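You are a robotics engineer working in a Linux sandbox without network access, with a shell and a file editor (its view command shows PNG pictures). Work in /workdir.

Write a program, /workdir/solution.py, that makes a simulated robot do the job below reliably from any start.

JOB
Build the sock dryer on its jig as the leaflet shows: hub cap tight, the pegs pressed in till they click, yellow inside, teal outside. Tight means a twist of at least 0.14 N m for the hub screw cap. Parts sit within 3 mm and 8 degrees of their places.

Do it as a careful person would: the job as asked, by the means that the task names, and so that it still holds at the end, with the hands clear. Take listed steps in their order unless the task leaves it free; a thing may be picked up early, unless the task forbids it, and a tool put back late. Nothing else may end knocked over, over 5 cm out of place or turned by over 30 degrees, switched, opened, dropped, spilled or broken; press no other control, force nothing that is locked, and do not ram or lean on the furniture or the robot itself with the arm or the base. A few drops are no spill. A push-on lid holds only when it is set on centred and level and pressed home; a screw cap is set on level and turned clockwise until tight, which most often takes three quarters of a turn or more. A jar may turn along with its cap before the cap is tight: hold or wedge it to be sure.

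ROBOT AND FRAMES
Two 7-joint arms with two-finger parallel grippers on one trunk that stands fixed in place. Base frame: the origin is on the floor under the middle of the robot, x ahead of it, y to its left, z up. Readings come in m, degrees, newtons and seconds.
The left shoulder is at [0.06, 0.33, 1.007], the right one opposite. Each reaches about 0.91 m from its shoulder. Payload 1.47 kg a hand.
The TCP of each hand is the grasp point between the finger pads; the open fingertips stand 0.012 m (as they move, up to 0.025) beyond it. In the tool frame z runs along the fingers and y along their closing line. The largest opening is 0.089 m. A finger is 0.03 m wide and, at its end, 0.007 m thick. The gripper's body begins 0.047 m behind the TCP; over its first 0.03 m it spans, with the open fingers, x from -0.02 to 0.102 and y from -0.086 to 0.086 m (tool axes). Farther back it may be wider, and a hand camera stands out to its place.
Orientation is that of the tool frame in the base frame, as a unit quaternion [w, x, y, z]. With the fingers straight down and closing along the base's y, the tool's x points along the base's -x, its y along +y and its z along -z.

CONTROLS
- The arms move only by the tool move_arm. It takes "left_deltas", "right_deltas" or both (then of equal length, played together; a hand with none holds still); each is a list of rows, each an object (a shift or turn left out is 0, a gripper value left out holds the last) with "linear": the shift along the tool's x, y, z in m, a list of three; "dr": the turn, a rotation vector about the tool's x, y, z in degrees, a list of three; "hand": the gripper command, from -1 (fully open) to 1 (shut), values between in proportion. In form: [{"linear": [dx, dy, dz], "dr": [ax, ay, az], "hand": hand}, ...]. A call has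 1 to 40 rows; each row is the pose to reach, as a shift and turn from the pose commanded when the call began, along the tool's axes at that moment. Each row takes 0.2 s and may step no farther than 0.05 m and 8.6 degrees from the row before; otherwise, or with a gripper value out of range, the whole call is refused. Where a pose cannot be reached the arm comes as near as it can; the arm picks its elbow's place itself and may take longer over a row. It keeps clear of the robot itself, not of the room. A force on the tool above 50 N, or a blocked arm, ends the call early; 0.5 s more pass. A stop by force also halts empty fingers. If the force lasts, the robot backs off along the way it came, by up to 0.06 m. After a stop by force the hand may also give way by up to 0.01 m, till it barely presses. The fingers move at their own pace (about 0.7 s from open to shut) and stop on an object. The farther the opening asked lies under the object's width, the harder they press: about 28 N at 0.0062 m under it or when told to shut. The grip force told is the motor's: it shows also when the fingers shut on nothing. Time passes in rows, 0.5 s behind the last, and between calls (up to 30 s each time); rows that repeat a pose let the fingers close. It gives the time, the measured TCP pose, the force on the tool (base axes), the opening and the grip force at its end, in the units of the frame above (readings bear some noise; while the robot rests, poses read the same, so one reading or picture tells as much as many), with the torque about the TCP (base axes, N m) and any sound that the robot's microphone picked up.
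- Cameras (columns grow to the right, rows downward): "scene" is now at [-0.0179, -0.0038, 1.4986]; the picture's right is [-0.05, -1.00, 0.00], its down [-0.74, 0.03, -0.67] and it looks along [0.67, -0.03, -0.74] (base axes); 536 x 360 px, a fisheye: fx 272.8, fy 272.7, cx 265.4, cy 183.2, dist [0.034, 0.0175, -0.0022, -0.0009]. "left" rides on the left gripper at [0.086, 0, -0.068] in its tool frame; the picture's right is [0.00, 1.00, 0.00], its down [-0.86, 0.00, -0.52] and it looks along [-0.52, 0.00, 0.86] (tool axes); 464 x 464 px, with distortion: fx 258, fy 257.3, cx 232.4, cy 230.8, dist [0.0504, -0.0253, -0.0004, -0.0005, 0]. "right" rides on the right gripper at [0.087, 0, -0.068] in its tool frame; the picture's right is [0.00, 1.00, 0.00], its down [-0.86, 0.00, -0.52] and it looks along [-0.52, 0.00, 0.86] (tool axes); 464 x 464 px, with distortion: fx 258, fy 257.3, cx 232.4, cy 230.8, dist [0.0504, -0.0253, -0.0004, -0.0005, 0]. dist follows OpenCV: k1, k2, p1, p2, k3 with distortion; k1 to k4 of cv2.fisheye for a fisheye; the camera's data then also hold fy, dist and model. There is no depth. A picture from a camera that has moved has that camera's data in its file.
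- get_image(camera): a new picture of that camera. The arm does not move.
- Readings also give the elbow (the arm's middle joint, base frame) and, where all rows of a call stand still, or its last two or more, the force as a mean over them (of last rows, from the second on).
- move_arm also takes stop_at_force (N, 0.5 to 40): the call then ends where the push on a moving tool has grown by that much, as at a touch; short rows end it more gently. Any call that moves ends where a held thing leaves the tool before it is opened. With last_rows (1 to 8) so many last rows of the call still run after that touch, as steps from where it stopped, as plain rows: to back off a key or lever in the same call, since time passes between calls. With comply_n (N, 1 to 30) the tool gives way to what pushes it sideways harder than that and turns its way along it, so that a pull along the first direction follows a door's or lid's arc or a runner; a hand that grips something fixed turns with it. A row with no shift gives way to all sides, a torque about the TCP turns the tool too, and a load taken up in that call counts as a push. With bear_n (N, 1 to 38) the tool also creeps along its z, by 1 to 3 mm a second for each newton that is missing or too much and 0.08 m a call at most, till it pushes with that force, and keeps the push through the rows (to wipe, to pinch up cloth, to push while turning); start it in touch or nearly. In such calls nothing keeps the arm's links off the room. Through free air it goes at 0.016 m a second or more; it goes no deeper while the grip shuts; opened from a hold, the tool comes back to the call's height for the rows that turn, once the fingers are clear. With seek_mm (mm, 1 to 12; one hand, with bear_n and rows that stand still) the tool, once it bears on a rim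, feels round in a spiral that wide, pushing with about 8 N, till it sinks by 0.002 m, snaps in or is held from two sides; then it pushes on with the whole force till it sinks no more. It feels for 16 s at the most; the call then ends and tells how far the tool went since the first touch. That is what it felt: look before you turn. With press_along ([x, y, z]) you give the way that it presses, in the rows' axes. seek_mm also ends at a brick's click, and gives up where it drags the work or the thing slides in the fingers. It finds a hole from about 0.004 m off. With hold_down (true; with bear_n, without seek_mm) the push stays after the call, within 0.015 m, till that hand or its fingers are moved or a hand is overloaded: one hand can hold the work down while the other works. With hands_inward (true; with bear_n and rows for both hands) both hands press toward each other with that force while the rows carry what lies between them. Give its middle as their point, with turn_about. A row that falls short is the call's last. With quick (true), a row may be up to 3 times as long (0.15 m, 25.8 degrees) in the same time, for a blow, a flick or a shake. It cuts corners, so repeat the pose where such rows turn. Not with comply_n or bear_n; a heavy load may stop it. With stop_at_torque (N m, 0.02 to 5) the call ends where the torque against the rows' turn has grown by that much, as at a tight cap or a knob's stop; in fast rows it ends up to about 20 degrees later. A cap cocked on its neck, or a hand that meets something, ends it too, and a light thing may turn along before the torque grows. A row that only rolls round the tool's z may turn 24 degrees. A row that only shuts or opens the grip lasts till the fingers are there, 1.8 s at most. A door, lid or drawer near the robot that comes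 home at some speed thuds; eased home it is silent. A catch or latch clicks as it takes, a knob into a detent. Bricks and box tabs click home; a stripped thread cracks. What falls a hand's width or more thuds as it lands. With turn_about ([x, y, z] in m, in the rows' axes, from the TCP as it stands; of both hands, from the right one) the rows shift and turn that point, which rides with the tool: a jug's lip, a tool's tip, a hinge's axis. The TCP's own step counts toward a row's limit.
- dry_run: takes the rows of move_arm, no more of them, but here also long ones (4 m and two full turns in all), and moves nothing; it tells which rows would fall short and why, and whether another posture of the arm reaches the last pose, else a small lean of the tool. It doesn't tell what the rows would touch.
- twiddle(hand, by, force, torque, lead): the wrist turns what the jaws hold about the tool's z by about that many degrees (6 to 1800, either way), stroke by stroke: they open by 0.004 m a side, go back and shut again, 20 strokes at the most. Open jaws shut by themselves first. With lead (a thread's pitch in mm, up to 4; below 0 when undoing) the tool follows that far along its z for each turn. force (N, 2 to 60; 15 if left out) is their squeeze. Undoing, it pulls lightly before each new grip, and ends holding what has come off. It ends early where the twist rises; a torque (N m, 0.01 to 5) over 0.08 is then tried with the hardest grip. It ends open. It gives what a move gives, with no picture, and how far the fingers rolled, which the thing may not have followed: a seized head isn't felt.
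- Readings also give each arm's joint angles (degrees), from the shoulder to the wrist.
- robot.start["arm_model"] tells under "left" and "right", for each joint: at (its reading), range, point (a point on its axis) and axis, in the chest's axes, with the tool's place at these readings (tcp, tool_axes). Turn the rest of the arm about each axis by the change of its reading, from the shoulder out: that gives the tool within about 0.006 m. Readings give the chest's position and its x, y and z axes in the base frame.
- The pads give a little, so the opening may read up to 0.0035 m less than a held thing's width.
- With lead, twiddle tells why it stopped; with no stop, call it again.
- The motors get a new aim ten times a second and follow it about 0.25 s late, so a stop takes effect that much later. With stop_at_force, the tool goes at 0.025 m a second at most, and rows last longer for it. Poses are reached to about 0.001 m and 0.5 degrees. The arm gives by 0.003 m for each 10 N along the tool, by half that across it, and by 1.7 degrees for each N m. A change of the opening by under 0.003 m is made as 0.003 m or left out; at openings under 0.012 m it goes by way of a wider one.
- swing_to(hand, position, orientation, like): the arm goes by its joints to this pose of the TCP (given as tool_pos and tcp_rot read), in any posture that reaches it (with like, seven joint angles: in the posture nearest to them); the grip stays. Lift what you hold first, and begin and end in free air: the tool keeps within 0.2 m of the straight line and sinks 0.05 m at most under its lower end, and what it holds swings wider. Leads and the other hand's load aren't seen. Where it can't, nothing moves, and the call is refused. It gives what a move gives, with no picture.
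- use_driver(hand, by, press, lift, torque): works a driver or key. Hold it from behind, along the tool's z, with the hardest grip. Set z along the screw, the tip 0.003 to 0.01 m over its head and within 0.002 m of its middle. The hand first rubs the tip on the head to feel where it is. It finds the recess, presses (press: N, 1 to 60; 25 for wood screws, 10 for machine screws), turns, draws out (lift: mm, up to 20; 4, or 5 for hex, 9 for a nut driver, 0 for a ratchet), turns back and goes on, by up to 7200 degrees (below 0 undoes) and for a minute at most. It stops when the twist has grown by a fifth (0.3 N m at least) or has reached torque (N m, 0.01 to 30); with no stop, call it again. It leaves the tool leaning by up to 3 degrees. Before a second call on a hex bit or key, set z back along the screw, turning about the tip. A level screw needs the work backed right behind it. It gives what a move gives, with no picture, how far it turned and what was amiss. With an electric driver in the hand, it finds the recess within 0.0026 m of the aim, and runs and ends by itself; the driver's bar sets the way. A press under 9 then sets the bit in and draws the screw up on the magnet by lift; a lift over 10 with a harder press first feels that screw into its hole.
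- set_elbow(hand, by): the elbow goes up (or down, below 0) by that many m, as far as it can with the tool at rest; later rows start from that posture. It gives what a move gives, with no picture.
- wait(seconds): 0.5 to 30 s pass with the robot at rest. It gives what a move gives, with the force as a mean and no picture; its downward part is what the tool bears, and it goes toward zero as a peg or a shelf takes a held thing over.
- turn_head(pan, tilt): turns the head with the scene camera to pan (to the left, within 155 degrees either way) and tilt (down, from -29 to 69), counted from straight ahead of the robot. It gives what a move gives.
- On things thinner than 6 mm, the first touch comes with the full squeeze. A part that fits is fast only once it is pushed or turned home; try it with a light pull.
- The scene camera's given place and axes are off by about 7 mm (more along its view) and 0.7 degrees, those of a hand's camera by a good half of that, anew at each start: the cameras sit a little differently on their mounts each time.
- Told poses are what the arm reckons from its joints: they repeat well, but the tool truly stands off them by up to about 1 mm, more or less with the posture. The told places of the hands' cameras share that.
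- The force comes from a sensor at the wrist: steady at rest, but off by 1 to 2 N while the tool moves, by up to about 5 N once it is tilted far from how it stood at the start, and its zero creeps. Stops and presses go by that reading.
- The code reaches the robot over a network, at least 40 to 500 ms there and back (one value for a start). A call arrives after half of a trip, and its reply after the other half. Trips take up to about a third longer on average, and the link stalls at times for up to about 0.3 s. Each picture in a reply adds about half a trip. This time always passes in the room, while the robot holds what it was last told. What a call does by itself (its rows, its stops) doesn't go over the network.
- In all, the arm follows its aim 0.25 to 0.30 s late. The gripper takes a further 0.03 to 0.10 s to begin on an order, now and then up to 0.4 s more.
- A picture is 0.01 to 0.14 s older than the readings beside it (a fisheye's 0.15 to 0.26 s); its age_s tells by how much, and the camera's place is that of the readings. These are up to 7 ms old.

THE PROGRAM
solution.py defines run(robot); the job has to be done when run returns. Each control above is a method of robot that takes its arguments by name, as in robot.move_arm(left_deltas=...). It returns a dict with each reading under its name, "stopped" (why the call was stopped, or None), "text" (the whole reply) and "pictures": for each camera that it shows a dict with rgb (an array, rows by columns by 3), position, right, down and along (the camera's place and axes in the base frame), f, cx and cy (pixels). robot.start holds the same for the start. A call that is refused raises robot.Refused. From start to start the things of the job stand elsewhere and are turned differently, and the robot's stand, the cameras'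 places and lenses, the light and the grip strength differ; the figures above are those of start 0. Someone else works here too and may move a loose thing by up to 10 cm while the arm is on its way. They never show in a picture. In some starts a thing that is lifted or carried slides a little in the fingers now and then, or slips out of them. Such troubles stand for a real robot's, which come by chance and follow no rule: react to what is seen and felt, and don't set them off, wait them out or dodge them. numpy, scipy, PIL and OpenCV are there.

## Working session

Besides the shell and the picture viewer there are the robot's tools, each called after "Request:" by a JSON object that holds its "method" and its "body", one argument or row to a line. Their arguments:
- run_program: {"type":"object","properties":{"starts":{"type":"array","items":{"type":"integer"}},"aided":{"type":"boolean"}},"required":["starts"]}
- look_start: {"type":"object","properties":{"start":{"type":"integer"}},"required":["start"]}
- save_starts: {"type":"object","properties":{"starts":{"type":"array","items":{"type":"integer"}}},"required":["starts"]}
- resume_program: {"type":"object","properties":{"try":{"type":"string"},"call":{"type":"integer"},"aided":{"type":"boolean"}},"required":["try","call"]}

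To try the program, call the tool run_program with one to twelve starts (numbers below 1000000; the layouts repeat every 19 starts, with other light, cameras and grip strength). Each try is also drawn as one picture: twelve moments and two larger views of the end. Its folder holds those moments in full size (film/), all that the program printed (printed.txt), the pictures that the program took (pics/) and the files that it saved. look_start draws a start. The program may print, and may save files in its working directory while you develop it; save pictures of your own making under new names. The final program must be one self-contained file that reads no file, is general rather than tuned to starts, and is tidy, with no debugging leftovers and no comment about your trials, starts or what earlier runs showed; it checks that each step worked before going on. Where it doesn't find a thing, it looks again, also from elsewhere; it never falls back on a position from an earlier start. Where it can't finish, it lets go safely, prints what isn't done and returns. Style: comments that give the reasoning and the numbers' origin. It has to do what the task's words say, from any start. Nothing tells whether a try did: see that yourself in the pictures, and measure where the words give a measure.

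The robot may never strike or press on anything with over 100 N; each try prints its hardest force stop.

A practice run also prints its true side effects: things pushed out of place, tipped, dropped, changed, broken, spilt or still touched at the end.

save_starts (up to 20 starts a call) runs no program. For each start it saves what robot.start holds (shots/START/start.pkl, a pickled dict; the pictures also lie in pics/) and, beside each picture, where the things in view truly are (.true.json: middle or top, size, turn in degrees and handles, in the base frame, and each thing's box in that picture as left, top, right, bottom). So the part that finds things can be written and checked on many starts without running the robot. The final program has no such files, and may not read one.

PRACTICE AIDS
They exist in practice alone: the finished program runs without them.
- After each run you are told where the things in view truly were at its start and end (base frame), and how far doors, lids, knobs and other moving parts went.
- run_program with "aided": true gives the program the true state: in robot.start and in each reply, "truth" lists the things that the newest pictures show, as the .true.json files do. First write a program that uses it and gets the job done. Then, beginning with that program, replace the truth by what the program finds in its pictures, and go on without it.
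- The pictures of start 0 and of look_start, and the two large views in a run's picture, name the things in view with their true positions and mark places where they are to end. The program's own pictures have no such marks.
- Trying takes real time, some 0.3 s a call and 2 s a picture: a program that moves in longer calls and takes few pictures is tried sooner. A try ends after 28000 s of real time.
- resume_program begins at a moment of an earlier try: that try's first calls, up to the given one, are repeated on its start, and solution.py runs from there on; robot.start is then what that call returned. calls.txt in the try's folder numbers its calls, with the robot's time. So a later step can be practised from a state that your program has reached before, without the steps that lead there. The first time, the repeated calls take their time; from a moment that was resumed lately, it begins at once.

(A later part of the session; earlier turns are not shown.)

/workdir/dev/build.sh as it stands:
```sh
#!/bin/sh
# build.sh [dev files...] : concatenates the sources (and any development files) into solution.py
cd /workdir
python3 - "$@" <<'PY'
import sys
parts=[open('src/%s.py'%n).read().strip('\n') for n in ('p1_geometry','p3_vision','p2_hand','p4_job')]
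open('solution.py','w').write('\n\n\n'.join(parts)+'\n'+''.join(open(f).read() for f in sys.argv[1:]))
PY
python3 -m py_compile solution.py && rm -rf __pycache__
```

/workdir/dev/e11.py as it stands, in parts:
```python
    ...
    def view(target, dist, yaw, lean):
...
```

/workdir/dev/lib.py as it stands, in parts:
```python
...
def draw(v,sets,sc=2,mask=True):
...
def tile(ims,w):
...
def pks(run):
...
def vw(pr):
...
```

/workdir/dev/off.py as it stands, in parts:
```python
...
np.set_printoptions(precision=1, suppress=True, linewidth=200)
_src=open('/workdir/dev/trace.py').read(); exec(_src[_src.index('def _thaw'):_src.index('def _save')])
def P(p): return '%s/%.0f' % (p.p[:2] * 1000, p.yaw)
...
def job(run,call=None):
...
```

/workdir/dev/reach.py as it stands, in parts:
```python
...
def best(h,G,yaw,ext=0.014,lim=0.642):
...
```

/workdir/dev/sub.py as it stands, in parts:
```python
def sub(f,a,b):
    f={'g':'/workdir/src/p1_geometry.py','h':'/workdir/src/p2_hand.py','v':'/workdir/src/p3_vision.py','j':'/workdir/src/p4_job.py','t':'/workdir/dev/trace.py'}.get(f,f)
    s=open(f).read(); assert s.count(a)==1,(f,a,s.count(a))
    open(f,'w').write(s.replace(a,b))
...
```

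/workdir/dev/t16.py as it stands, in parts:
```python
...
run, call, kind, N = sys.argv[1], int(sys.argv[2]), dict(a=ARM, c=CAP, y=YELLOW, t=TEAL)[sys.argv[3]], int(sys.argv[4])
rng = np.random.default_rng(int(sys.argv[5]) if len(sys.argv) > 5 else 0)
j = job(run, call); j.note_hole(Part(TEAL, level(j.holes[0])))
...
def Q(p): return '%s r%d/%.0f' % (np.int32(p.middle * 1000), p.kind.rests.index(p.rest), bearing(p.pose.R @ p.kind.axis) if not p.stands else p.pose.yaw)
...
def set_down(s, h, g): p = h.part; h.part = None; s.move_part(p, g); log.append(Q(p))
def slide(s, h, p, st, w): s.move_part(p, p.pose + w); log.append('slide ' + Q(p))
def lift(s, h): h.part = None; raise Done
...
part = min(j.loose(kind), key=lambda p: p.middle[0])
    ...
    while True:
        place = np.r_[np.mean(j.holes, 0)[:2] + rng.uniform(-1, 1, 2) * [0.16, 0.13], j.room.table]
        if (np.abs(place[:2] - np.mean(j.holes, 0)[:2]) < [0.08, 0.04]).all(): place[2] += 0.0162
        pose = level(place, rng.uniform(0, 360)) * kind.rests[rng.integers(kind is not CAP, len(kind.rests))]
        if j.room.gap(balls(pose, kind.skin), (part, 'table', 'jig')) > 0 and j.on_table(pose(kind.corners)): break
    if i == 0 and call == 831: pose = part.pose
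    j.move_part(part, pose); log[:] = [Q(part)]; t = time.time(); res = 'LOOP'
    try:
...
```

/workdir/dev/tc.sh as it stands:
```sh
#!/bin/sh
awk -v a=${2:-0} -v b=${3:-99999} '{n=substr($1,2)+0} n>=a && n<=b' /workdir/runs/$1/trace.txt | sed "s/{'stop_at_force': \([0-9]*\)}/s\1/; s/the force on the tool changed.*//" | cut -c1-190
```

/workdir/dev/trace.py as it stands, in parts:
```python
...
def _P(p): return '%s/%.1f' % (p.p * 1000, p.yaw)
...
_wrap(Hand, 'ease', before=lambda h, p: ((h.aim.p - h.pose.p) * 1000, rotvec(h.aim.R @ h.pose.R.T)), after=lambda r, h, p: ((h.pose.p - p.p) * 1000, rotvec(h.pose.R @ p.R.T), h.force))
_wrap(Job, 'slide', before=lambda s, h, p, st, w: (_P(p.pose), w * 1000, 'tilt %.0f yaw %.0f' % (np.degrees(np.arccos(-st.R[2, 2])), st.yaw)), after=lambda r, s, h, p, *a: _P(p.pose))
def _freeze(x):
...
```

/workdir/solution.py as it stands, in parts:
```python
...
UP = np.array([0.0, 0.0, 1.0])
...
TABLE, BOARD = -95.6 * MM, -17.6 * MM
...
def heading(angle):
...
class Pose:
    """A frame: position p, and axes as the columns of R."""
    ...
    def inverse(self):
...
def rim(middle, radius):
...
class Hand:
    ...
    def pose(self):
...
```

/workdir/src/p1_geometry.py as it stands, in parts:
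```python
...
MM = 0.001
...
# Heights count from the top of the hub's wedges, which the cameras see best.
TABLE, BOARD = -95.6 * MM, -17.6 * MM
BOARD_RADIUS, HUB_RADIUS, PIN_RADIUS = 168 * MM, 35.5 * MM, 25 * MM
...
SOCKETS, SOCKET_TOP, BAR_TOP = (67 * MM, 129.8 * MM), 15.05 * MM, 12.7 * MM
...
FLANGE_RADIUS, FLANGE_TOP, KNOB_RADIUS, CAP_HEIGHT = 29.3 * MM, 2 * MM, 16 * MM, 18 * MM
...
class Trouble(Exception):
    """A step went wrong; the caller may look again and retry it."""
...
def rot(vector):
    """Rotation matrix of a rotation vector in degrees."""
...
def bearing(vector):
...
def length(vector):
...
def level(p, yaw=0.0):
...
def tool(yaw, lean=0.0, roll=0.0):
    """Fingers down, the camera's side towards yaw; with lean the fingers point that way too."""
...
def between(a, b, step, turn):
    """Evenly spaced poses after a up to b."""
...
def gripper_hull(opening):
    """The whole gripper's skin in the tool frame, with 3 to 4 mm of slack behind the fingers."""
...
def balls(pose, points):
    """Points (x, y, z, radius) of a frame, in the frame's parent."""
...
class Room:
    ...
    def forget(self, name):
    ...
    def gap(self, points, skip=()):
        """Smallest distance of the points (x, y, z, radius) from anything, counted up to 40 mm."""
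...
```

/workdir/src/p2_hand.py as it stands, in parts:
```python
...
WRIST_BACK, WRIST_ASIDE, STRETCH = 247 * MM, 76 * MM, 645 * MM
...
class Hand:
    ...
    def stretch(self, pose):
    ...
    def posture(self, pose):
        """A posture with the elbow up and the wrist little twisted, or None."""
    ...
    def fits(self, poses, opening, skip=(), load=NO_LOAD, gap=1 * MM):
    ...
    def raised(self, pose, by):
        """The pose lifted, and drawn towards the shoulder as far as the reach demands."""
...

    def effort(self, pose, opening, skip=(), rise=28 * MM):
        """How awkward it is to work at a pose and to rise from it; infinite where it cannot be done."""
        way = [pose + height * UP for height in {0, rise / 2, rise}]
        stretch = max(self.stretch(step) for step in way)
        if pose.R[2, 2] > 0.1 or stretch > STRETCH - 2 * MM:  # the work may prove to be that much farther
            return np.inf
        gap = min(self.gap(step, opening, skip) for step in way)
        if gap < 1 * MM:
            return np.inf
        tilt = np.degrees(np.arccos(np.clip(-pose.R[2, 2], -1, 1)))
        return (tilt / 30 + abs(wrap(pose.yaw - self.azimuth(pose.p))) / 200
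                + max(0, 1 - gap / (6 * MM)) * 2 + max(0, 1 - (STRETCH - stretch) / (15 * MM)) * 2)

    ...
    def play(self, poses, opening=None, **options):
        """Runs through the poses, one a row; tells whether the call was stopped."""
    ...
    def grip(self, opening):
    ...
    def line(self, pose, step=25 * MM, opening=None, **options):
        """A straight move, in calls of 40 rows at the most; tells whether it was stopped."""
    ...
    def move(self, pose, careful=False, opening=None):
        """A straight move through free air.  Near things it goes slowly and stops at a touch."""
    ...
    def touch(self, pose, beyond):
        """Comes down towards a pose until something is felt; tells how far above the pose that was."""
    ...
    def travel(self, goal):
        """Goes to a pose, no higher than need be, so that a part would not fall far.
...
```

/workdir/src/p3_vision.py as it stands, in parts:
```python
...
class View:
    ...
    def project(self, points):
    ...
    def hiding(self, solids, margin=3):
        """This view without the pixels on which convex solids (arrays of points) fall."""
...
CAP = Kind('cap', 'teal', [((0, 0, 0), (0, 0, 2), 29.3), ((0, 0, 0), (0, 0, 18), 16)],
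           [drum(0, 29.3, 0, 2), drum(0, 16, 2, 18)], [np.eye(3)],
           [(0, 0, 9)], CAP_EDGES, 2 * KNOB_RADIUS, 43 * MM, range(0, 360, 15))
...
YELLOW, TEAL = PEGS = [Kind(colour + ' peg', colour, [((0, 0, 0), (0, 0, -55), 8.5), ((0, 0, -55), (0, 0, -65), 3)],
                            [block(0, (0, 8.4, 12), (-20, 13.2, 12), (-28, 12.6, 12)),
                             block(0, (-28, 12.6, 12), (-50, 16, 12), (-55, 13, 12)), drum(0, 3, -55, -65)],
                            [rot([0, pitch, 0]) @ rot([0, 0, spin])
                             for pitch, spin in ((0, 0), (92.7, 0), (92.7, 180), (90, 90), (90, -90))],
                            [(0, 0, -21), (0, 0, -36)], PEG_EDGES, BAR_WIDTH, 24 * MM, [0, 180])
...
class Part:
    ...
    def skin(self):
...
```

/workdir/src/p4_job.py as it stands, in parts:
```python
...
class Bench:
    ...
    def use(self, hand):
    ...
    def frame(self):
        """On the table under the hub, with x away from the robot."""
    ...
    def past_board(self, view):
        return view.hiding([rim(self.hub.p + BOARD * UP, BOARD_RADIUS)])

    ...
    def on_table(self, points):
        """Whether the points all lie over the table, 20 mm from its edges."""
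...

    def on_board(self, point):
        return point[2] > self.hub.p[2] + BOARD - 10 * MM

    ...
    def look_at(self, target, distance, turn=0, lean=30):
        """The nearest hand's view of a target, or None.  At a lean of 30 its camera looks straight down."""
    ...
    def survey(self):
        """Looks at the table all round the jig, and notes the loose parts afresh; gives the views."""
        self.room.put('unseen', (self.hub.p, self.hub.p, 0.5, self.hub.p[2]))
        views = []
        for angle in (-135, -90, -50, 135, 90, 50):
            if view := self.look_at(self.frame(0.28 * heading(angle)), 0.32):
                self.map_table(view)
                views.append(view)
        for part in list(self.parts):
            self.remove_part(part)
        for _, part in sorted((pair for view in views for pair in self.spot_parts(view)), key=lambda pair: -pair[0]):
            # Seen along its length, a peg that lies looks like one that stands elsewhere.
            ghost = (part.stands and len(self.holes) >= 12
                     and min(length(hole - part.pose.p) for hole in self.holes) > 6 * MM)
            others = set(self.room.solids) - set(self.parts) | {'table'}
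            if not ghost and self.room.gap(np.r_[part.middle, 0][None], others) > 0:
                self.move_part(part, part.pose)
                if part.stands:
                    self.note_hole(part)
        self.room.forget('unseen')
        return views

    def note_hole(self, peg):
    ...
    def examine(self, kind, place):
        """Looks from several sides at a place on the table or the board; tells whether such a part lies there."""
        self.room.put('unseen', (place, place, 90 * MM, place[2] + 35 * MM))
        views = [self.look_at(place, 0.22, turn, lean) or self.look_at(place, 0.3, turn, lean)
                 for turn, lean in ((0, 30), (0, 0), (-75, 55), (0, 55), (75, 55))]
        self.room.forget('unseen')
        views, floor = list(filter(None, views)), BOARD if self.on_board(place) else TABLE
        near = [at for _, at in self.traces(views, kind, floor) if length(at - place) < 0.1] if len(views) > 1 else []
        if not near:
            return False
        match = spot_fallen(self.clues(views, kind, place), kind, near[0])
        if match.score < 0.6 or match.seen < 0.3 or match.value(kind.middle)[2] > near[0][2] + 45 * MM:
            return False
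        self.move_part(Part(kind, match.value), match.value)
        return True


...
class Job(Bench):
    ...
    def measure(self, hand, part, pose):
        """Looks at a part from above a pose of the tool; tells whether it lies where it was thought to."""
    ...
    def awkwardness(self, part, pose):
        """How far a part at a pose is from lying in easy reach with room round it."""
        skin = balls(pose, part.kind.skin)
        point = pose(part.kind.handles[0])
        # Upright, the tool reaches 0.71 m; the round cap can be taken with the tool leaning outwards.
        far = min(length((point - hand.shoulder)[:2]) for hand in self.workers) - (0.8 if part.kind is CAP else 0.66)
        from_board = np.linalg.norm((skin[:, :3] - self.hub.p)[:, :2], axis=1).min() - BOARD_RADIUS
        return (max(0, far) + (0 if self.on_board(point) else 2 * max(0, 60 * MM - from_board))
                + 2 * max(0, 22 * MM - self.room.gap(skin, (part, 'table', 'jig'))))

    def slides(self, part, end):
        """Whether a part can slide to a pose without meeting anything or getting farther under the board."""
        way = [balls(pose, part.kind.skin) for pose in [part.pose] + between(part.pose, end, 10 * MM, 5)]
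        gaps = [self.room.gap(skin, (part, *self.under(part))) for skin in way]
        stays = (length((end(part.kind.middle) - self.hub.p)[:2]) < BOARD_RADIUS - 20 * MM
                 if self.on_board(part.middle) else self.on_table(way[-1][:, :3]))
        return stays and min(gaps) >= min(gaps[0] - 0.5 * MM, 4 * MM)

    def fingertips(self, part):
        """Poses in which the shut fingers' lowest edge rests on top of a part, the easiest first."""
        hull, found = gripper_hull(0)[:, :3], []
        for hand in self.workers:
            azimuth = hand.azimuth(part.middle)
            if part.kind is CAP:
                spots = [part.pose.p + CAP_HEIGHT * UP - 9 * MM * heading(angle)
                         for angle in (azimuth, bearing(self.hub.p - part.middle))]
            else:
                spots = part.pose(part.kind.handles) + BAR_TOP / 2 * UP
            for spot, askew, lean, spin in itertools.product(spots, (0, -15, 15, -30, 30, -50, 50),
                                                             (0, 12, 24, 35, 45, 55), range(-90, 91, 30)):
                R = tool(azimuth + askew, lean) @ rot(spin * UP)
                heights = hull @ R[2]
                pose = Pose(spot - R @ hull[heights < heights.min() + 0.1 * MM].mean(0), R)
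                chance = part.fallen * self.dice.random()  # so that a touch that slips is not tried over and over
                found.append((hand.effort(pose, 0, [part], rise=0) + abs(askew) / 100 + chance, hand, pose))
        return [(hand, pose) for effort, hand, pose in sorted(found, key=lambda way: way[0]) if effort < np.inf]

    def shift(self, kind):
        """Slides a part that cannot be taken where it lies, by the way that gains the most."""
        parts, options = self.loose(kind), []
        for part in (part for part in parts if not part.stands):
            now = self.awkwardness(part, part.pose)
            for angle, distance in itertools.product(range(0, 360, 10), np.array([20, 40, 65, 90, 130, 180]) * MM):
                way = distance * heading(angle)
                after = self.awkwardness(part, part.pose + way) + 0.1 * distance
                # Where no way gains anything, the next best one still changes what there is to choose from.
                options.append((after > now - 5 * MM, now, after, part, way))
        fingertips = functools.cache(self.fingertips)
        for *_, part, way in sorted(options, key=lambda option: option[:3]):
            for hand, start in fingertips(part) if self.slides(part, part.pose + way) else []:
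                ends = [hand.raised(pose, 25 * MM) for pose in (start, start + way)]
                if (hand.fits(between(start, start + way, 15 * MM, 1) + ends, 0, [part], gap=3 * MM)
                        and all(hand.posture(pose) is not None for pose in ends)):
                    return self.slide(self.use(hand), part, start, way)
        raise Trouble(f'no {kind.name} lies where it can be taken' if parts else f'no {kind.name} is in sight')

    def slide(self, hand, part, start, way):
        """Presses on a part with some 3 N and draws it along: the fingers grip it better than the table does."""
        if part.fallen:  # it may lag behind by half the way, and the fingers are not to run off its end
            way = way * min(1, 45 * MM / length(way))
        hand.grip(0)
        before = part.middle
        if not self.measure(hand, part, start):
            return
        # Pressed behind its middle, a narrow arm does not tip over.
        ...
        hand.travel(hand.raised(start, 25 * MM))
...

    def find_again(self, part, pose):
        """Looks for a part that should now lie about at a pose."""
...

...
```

```bash
cd /workdir && dev/tc.sh 049_start101 700 721 | grep -B1 picture | grep -v '^--\|swing gap' | sed 's/ F .*//' | tr '\n' ' ' | sed 's/  */ /g'; python3 - <<'EOF'
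exec(open('/workdir/dev/lib.py').read())
L=pks('049_start101'); ns=[n for n in sorted(L) if 700<n<=721][-5:]; ims=[]
for n in ns:
    v=vw(L[n]); im=draw(v,[],sc=1.5,mask=False)[::-1,::-1]
    u=np.int32(v.project(np.array([0.566,0.406,0.74]))*1.5); u=np.clip(u,160,696-160)
    ims.append(im[u[1]-160:u[1]+160,u[0]-160:u[0]+160])
tile(ims,5)
EOF
sed -n '359,421p' src/p3_vision.py
```

```text
#701 move_ l 1 [543.8 401.9 927.8] #703 picture left #705 move_ l 1 [647.1 416.8 918.7] #707 picture left #709 move_ l 1 [580. 400.9 853.5] #711 picture left #714 move_ l 1 [494.1 393.9 912.5] #716 picture left #719 move_ l 1 [568.2 317.4 814.1] #721 picture left STEPS = np.eye(6)[[0, 1, 5, 2, 4, 3]] * [1, 1, 1, 5, 1.5, 1.5]


def clue(view, colour):
    """Each pixel's vote on a part of a colour: 1 for it, -1 on bare wood, 0 where something may hide it."""
    hit = cv2.morphologyEx(np.uint8(shows(view.rgb, colour)), cv2.MORPH_CLOSE, np.ones((5, 5)))  # over its slots
    return Clue(view, np.float32(view.clear * np.where(hit, 1, -1 * shows(view.rgb, 'wood'))))


def blobs(clues, cells, allowed):
    """Strengths and places of what lies on a grid of cells, where no view sees bare wood."""
    votes = np.array([[sample(votes, view.project(cells + height * MM * UP), cv2.INTER_NEAREST)
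                       for view, votes in clues] for height in (6, 14, 22)])
    scores = cv2.GaussianBlur(((votes.min(1) >= 0) * votes.sum(1)).max(0) * allowed, (0, 0), 2)
    # A peg that shows in one view scores 0.4, a screw's head 0.1.
    return [(scores[place], cells[place]) for place in peaks(scores.copy(), 0.2, 18)]


def covered(clues, kind, pose):
    """The votes on which a part at a pose falls."""
    found = []
    for view, votes in clues:
        mask = np.zeros(votes.shape, np.uint8)
        for piece in kind.pieces:
            cv2.fillConvexPoly(mask, cv2.convexHull(np.int32(16 * view.project(pose(piece)))), 1, shift=4)
        found.append(votes[mask > 0])
    return np.concatenate(found)


def fit_shape(clues, kind, pose, steps):
    """The sum of the most votes that a part can cover by such steps from a pose, and its pose then."""
    best = covered(clues, kind, pose).sum()
    for size in (4, 2, 1, 0.5, 0.25):
        before = -np.inf
        while best > before:
            before = best
            for step in np.vstack([steps, -steps]):
                frame = level(pose(kind.middle), bearing(pose.R @ kind.axis))
                trial = frame * offset(size * step) * frame.inverse * pose
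                total = covered(clues, kind, trial).sum()
                if total > best:
                    best, pose = total, trial
    return best, pose


def shape_match(clues, kind, pose):
    votes = covered(clues, kind, pose)
    return Match(pose, votes.sum() / max(np.abs(votes).sum(), 1), np.abs(votes).sum() / max(len(votes), 1))


def spot_fallen(clues, kind, place):
    """The match of a part that lies about at a place on a level top, or on something low that stands there."""
    yaw, height = max(itertools.product(range(0, 180, 8), (0, 14 * MM)), key=lambda guess: covered(
        clues, kind, level(place + guess[1] * UP, guess[0]) * kind.rests[-1]).sum())
    guesses = [level(place, yaw + turn) * rest for rest in kind.rests for turn in (0, 180)]
    (votes, pose), (free_votes, free_pose) = (
        max((fit_shape(clues, kind, guess + rise * UP, steps) for guess in guesses), key=lambda found: found[0])
        for rise, steps in ((0, STEPS[:3]), (height, STEPS)))
    # Three more freedoms always gain a few votes; lying flat is the likelier, and is known more exactly.
    return shape_match(clues, kind, pose if votes > 0.93 * free_votes else free_pose)


# ---------------------------------------------------------------------------------- the parts
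```

View /tmp/v.png

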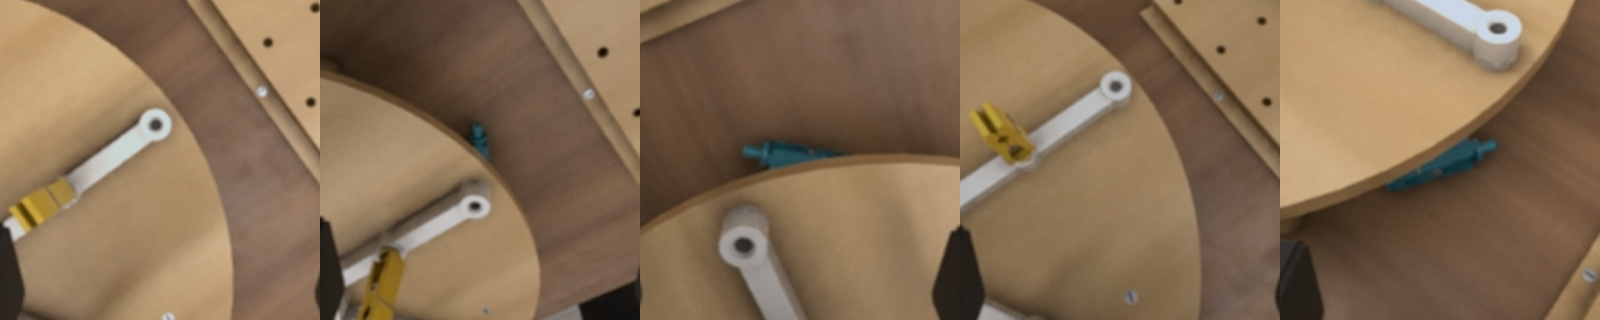

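```bash
cd /workdir
cp solution.py dev/best_049.py; python3 - <<'EOF'
exec(open('/workdir/dev/lib.py').read())
L=pks('049_start86'); best=[]
for n in sorted(L):
    if L[n][1]['side']=='scene' or 'hub' not in L[n][1] or not L[n][1]['hub']: continue
    v=vw(L[n]); hub=Pose(*L[n][1]['hub'])
    for a in (45,135,-45,-135):
        p=hub.p+0.135*heading(a)+TABLE*UP; u=v.project(p); d=v.pose.p-p
        if (u>40).all() and (u<424).all() and v.pose.inverse(p)[2]>0: best.append((d@heading(a)/d[2],n,a))
best.sort(reverse=True); print(best[:3]); ims=[]; used=set()
for _,n,a in best:
    if a in used or len(ims)==3: continue
    used.add(a); v=vw(L[n]); hub=Pose(*L[n][1]['hub'])
    pts=[np.array([hub.p+r*heading(b)+z*UP for b in range(a-30,a+31,10)]) for r,z in ((0.168,BOARD-0.008),(0.14,TABLE))]
    im=draw(v,pts,sc=3,mask=False)[::-1,::-1]
    u=np.int32(v.project(hub.p+0.15*heading(a)+(TABLE+0.03)*UP)*3); u=np.clip(u,200,1392-200)
    ims.append(im[u[1]-200:u[1]+200,u[0]-200:u[0]+200])
tile(ims,3)
EOF
```

```text
[(np.float64(1.0372707726967825), 90, 135), (np.float64(0.6094066441527684), 267, -45), (np.float64(0.5667160800891636), 278, -45)]
```

View /tmp/v.png

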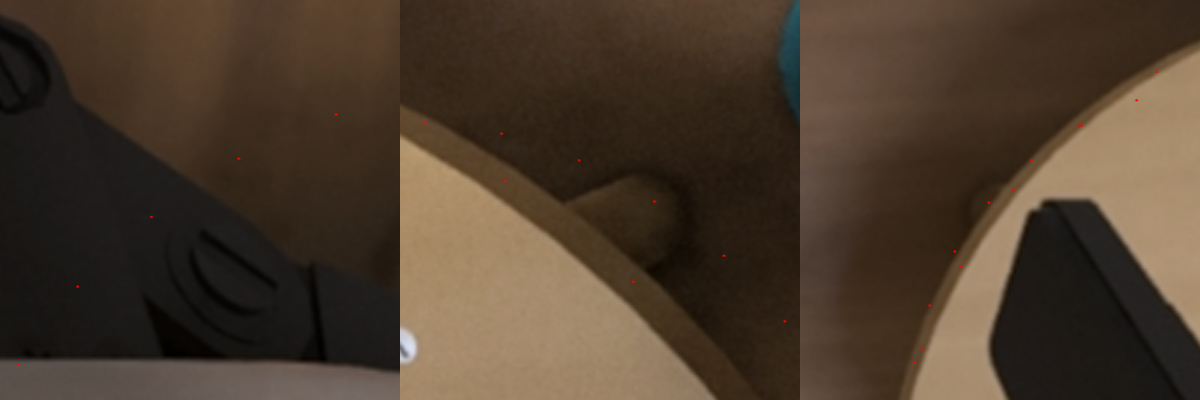

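```bash
cd /workdir && python3 - <<'EOF'
def sub(p, old, new):
    s=open(p).read(); assert s.count(old)==1, (s.count(old), old); open(p,'w').write(s.replace(old,new))
def span(p, a, b, new):
    s=open(p).read(); i=s.index(a); j=s.index(b,i); open(p,'w').write(s[:i]+new+s[j:])
G,H,J='src/p1_geometry.py','src/p2_hand.py','src/p4_job.py'
sub(G,"TABLE, BOARD = -95.6 * MM, -17.6 * MM","TABLE, UNDERSIDE, BOARD = -95.6 * MM, -32 * MM, -17.6 * MM  # the jig is a round board on legs")
sub(J,"        return view.hiding([rim(self.hub.p + BOARD * UP, BOARD_RADIUS)])",
"        return view.hiding([np.vstack([rim(self.hub.p + height * UP, BOARD_RADIUS) for height in (UNDERSIDE, BOARD)])])")
sub(J,'''    def on_board(self, point):
''','''    def from_rim(self, points):
        """How far points lie outside the board's outline."""
        return np.linalg.norm((points - self.hub.p)[..., :2], axis=-1) - BOARD_RADIUS

    def on_board(self, point):
''')
span(J,"        views = [self.look_at(place, 0.22, turn, lean) or","        self.room.forget('unseen')\n        views, floor",
'''        # Near the board, views from farther out see in under its rim.
        outwards = 0 if self.on_board(place) else np.clip(1.5 * (60 * MM - self.from_rim(place)), 0, 0.12)
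        target = place + outwards * heading(bearing(place - self.hub.p))
        views = [self.look_at(target, 0.22, turn, lean) or self.look_at(target, 0.3, turn, lean)
                 for turn, lean in ((0, 30), (0, 0), (-75, 55), (0, 55), (75, 55))]
''')
sub(J,"match.seen < 0.3 or match.value(kind.middle)","match.seen < 0.25 or match.value(kind.middle)")
sub(J,'''        from_board = np.linalg.norm((skin[:, :3] - self.hub.p)[:, :2], axis=1).min() - BOARD_RADIUS
        return (max(0, far) + (0 if self.on_board(point) else 2 * max(0, 60 * MM - from_board))
''','''        return (max(0, far) + (0 if self.on_board(point) else 2 * max(0, 60 * MM - self.from_rim(skin[:, :3]).min()))
''')
sub(J,'''        stays = (length((end(part.kind.middle) - self.hub.p)[:2]) < BOARD_RADIUS - 20 * MM
                 if self.on_board(part.middle) else self.on_table(way[-1][:, :3]))
''','''        stays = (self.from_rim(end(part.kind.middle)) < -20 * MM if self.on_board(part.middle)
                 else self.on_table(way[-1][:, :3]))
''')
span(J,"    def fingertips(self, part):","    def shift(self, kind):",'''    def reaches(self, hand, poses, part):
        """Whether the shut fingers can come to a part by these poses; they may reach in under the board."""
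        hull = np.vstack([balls(pose, gripper_hull(0)) for pose in poses])
        height = hull[:, 2] - self.hub.p[2]
        gaps = np.max([self.from_rim(hull[:, :3]), height - BOARD, UNDERSIDE - height], 0) - hull[:, 3]
        return gaps.min() > 3 * MM and hand.fits(poses, 0, [part, 'jig'], gap=2 * MM)

    def fingertips(self, part):
        """Poses in which the shut fingers' lowest edge rests on top of a part, the easiest first."""
        hull, found = gripper_hull(0)[:, :3], []
        for hand in self.workers:
            azimuth = hand.azimuth(part.middle)
            if part.kind is CAP:
                spots = [part.pose.p + CAP_HEIGHT * UP - 9 * MM * heading(angle)
                         for angle in (azimuth, bearing(self.hub.p - part.middle))]
            else:  # what lies under the board may only be reached at its outer end
                ends = [(0, 0, -8 * MM), (0, 0, -49 * MM)] if part.kind in PEGS else []
                spots = part.pose([*part.kind.handles, *ends]) + BAR_TOP / 2 * UP
            for askew, lean, spin in itertools.product((0, -15, 15, -30, 30, -50, 50, -70, 70),
                                                       (0, 12, 24, 35, 45, 55), range(-90, 91, 30)):
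                R = tool(azimuth + askew, lean) @ rot(spin * UP)
                heights = hull @ R[2]
                for index, spot in enumerate(spots):
                    pose = Pose(spot - R @ hull[heights < heights.min() + 0.1 * MM].mean(0), R)
                    effort = hand.effort(pose, 0, [part, 'jig'], rise=0) + abs(askew) / 100 + 2 * (index > 1)
                    if effort < np.inf and self.reaches(hand, [pose], part):
                        # By chance it varies, so that a touch that slips is not tried over and over.
                        found.append((effort + part.fallen * self.dice.random(), hand, pose))
        return [(hand, pose) for _, hand, pose in sorted(found, key=lambda way: way[0])]

''')
span(J,"            for hand, start in fingertips(part) if self.slides","        raise Trouble(f'no {kind.name} lies where",
'''            # A fallen part may lag behind by half the way, and the fingers are not to run off its end.
            drag = way * min(1, 45 * MM / length(way)) if part.fallen else way
            for hand, start in fingertips(part) if self.slides(part, part.pose + way) else []:
                back = 25 * MM if hand.gap(start, 0, [part]) > 0 else 80 * MM  # from under the board
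                stops = [hand.backed(start, back), start, start + drag, hand.backed(start + drag, back)]
                if (all(self.reaches(hand, between(*leg, 12 * MM, 1), part) for leg in itertools.pairwise(stops))
                        and all(hand.fits([pose], 0, [part]) and hand.posture(pose) is not None for pose in stops[::3])):
                    return self.slide(self.use(hand), part, start, drag, back)
''')
span(J,"    def slide(self, hand, part, start, way):","    def find_again(",'''    def slide(self, hand, part, start, way, back):
        """Presses on a part with some 3 N and draws it along: the fingers grip it better than the table does."""
        hand.grip(0)
        before = part.middle
        if not part.fallen and not self.measure(hand, part, start):
            return
        # Pressed behind its middle, a narrow arm does not tip over.
        start = start + (part.middle - before - 2.5 * MM * way / length(way))
        hand.travel(hand.backed(start, back))
        if not hand.line(hand.backed(start, 0), 5 * MM, stop_at_force=6) and hand.touch(start, 6 * MM) > -4 * MM:
            hand.play([hand.pose + -2 * MM * UP])
            hand.line(hand.aim + way, 5 * MM, stop_at_force=10)
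        out = hand.backed(hand.pose, back)
        hand.line(hand.backed(hand.pose, 0))
        hand.move(out, careful=True)
        self.find_again(part, part.pose + way)

''')
sub(H,'''    def effort(self, pose''','''    def backed(self, pose, by):
        """The pose lifted off what the fingertips touch, and drawn back along the fingers."""
        return self.raised(pose * Pose(-by * UP), 6 * MM)

    def effort(self, pose''')
sub('dev/trace.py',"before=lambda s, h, p, st, w: (_P(p.pose), w * 1000,","before=lambda s, h, p, st, w, b: (_P(p.pose), w * 1000, b,")
for f in ('dev/t12.py','dev/t16.py'): sub(f,"def slide(s, h, p, st, w):","def slide(s, h, p, st, w, b):")
s=open('dev/t16.py').read()
a=s.index("        place = np.r_[np.mean"); b=s.index("        pose = level(place")
s=s[:a]+"        place = j.frame(rng.uniform(0.125, 0.175) * heading(rng.uniform(-190, -50)))\n"+s[b:]
s=s.replace("log[:] = [Q(part)]","log[:] = ['a%.0f r%.0f ' % (bearing(j.frame.inverse(part.middle)), j.from_rim(part.skin[:, :3]).max() * 1000) + Q(part)]")
open('dev/t17.py','w').write(s)
EOF
(timeout 570 python3 dev/t17.py 046_start79 461 y 12 2 > /tmp/a0 2>&1 &  timeout 570 python3 dev/t17.py 046_start79 701 t 12 1 > /tmp/a1 2>&1 & wait); cut -c1-100 /tmp/a0 /tmp/a1 | sed 's/\[[^]]*\]//g'
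```

```text
ok 7s 3 a-129 r3  r3/61
FAIL 3s 0 a-65 r21  r4/99
ok 5s 2 a-124 r41  r2/70
FAIL 2s 0 a-175 r-21  r2/-107
FAIL 3s 0 a-71 r19  r4/52
ok 8s 3 a-118 r14  r2/34
FAIL 3s 0 a-65 r-1  r4/41
ok 5s 2 a-120 r37  r3/69
ok 12s 4 a-160 r11  r2/-144
ok 12s 3 a-136 r18  r4/171
ok 8s 3 a-165 r4  r1/37
FAIL 2s 0 a173 r-18  r2/120
7 12
FAIL 2s 0 a-57 r-4  r4/-128
FAIL 4s 0 a-131 r-2  r4/118
FAIL 4s 0 a-113 r-4  r4/-170
FAIL 4s 0 a-127 r0  r2/-132
FAIL 4s 0 a-122 r-14  r3/173
ok 19s 4 a-114 r19  r4/-80
FAIL 3s 0 a-54 r-16  r2/6
FAIL 5s 0 a-81 r16  r1/41
ok 5s 3 a176 r41  r4/10
ok 16s 4 a-163 r25  r1/-151
ok 32s 5 a-69 r37  r2/136
FAIL 3s 0 a171 r-1  r2/52
4 12
```

```bash
cd /workdir && cat > dev/t18.py <<'EOF'
exec(open('/workdir/dev/off.py').read())
j = job('046_start79', int(sys.argv[1])); j.note_hole(Part(TEAL, level(j.holes[0])))
hull = gripper_hull(0)[:, :3]; rng = np.random.default_rng(0)
for a in range(-180, -50, 20):
    row = []
    for depth in (0, 10, 20, 30):
        spot = j.frame((BOARD_RADIUS - depth * MM) * heading(a)) + 12 * MM * UP; good = []
        for _ in range(2500):
            hand = j.workers[rng.integers(2)]; askew, lean, spin = rng.uniform(-110, 110), rng.uniform(20, 80), rng.uniform(-120, 120)
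            R = tool(hand.azimuth(spot) + askew, lean) @ rot(spin * UP); h = hull @ R[2]
            pose = Pose(spot - R @ hull[h < h.min() + 0.1 * MM].mean(0), R)
            if hand.stretch(pose) < STRETCH - 2 * MM and j.reaches(hand, [pose], None) and hand.posture(pose) is not None: good.append((hand.side == 'left', askew, lean, spin))
        row.append('%3d %s' % (len(good), np.int32(np.median(good, 0)) if good else ''))
    print(a, ' | '.join(row), flush=True)
EOF
(timeout 570 python3 dev/t18.py 461 > /tmp/a0 2>&1 &  timeout 570 python3 dev/t18.py 701 > /tmp/a1 2>&1 & wait); cat /tmp/a0; echo; cat /tmp/a1
```

```text
-180 185 [  0  -4  52 -13] |  62 [ 1  6 57  0] |   4 [  0 -47  61  -5] |   0 
-160 116 [  1  20  52 -34] |  16 [  1  49  54 -42] |   0  |   0 
-140 154 [ 0 37 53 -5] |  38 [ 0 24 59  9] |   1 [ 1 79 60 -2] |   0 
-120  77 [  0  35  51 -14] |  27 [  0  31  58 -30] |   0  |   0 
-100   2 [ 0  2 50 81] |   0  |   0  |   0 
-80   0  |   0  |   0  |   0 
-60   0  |   0  |   0  |   0 

-180 185 [  0  -4  52 -13] |  62 [ 1  6 57  0] |   4 [  0 -47  61  -5] |   0 
-160 116 [  1  20  52 -34] |  16 [  1  49  54 -42] |   0  |   0 
-140 154 [ 0 37 53 -5] |  38 [ 0 24 59  9] |   1 [ 1 79 60 -2] |   0 
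-120 120 [ 0 47 52 -6] |  40 [  0  43  57 -19] |   0  |   0 
-100  24 [  0  46  50 -21] |   1 [ 0 58 56  3] |   0  |   0 
-80   1 [  0  51  56 -32] |   0  |   0  |   0 
-60   0  |   0  |   0  |   0 
```

```bash
cd /workdir && sed -i 's/(0, 12, 24, 35, 45, 55), range(-90, 91, 30))/(0, 12, 24, 35, 45, 52, 58), range(-90, 91, 30))/' src/p4_job.py && dev/build.sh dev/trace.py
```

```text
(no output)
```

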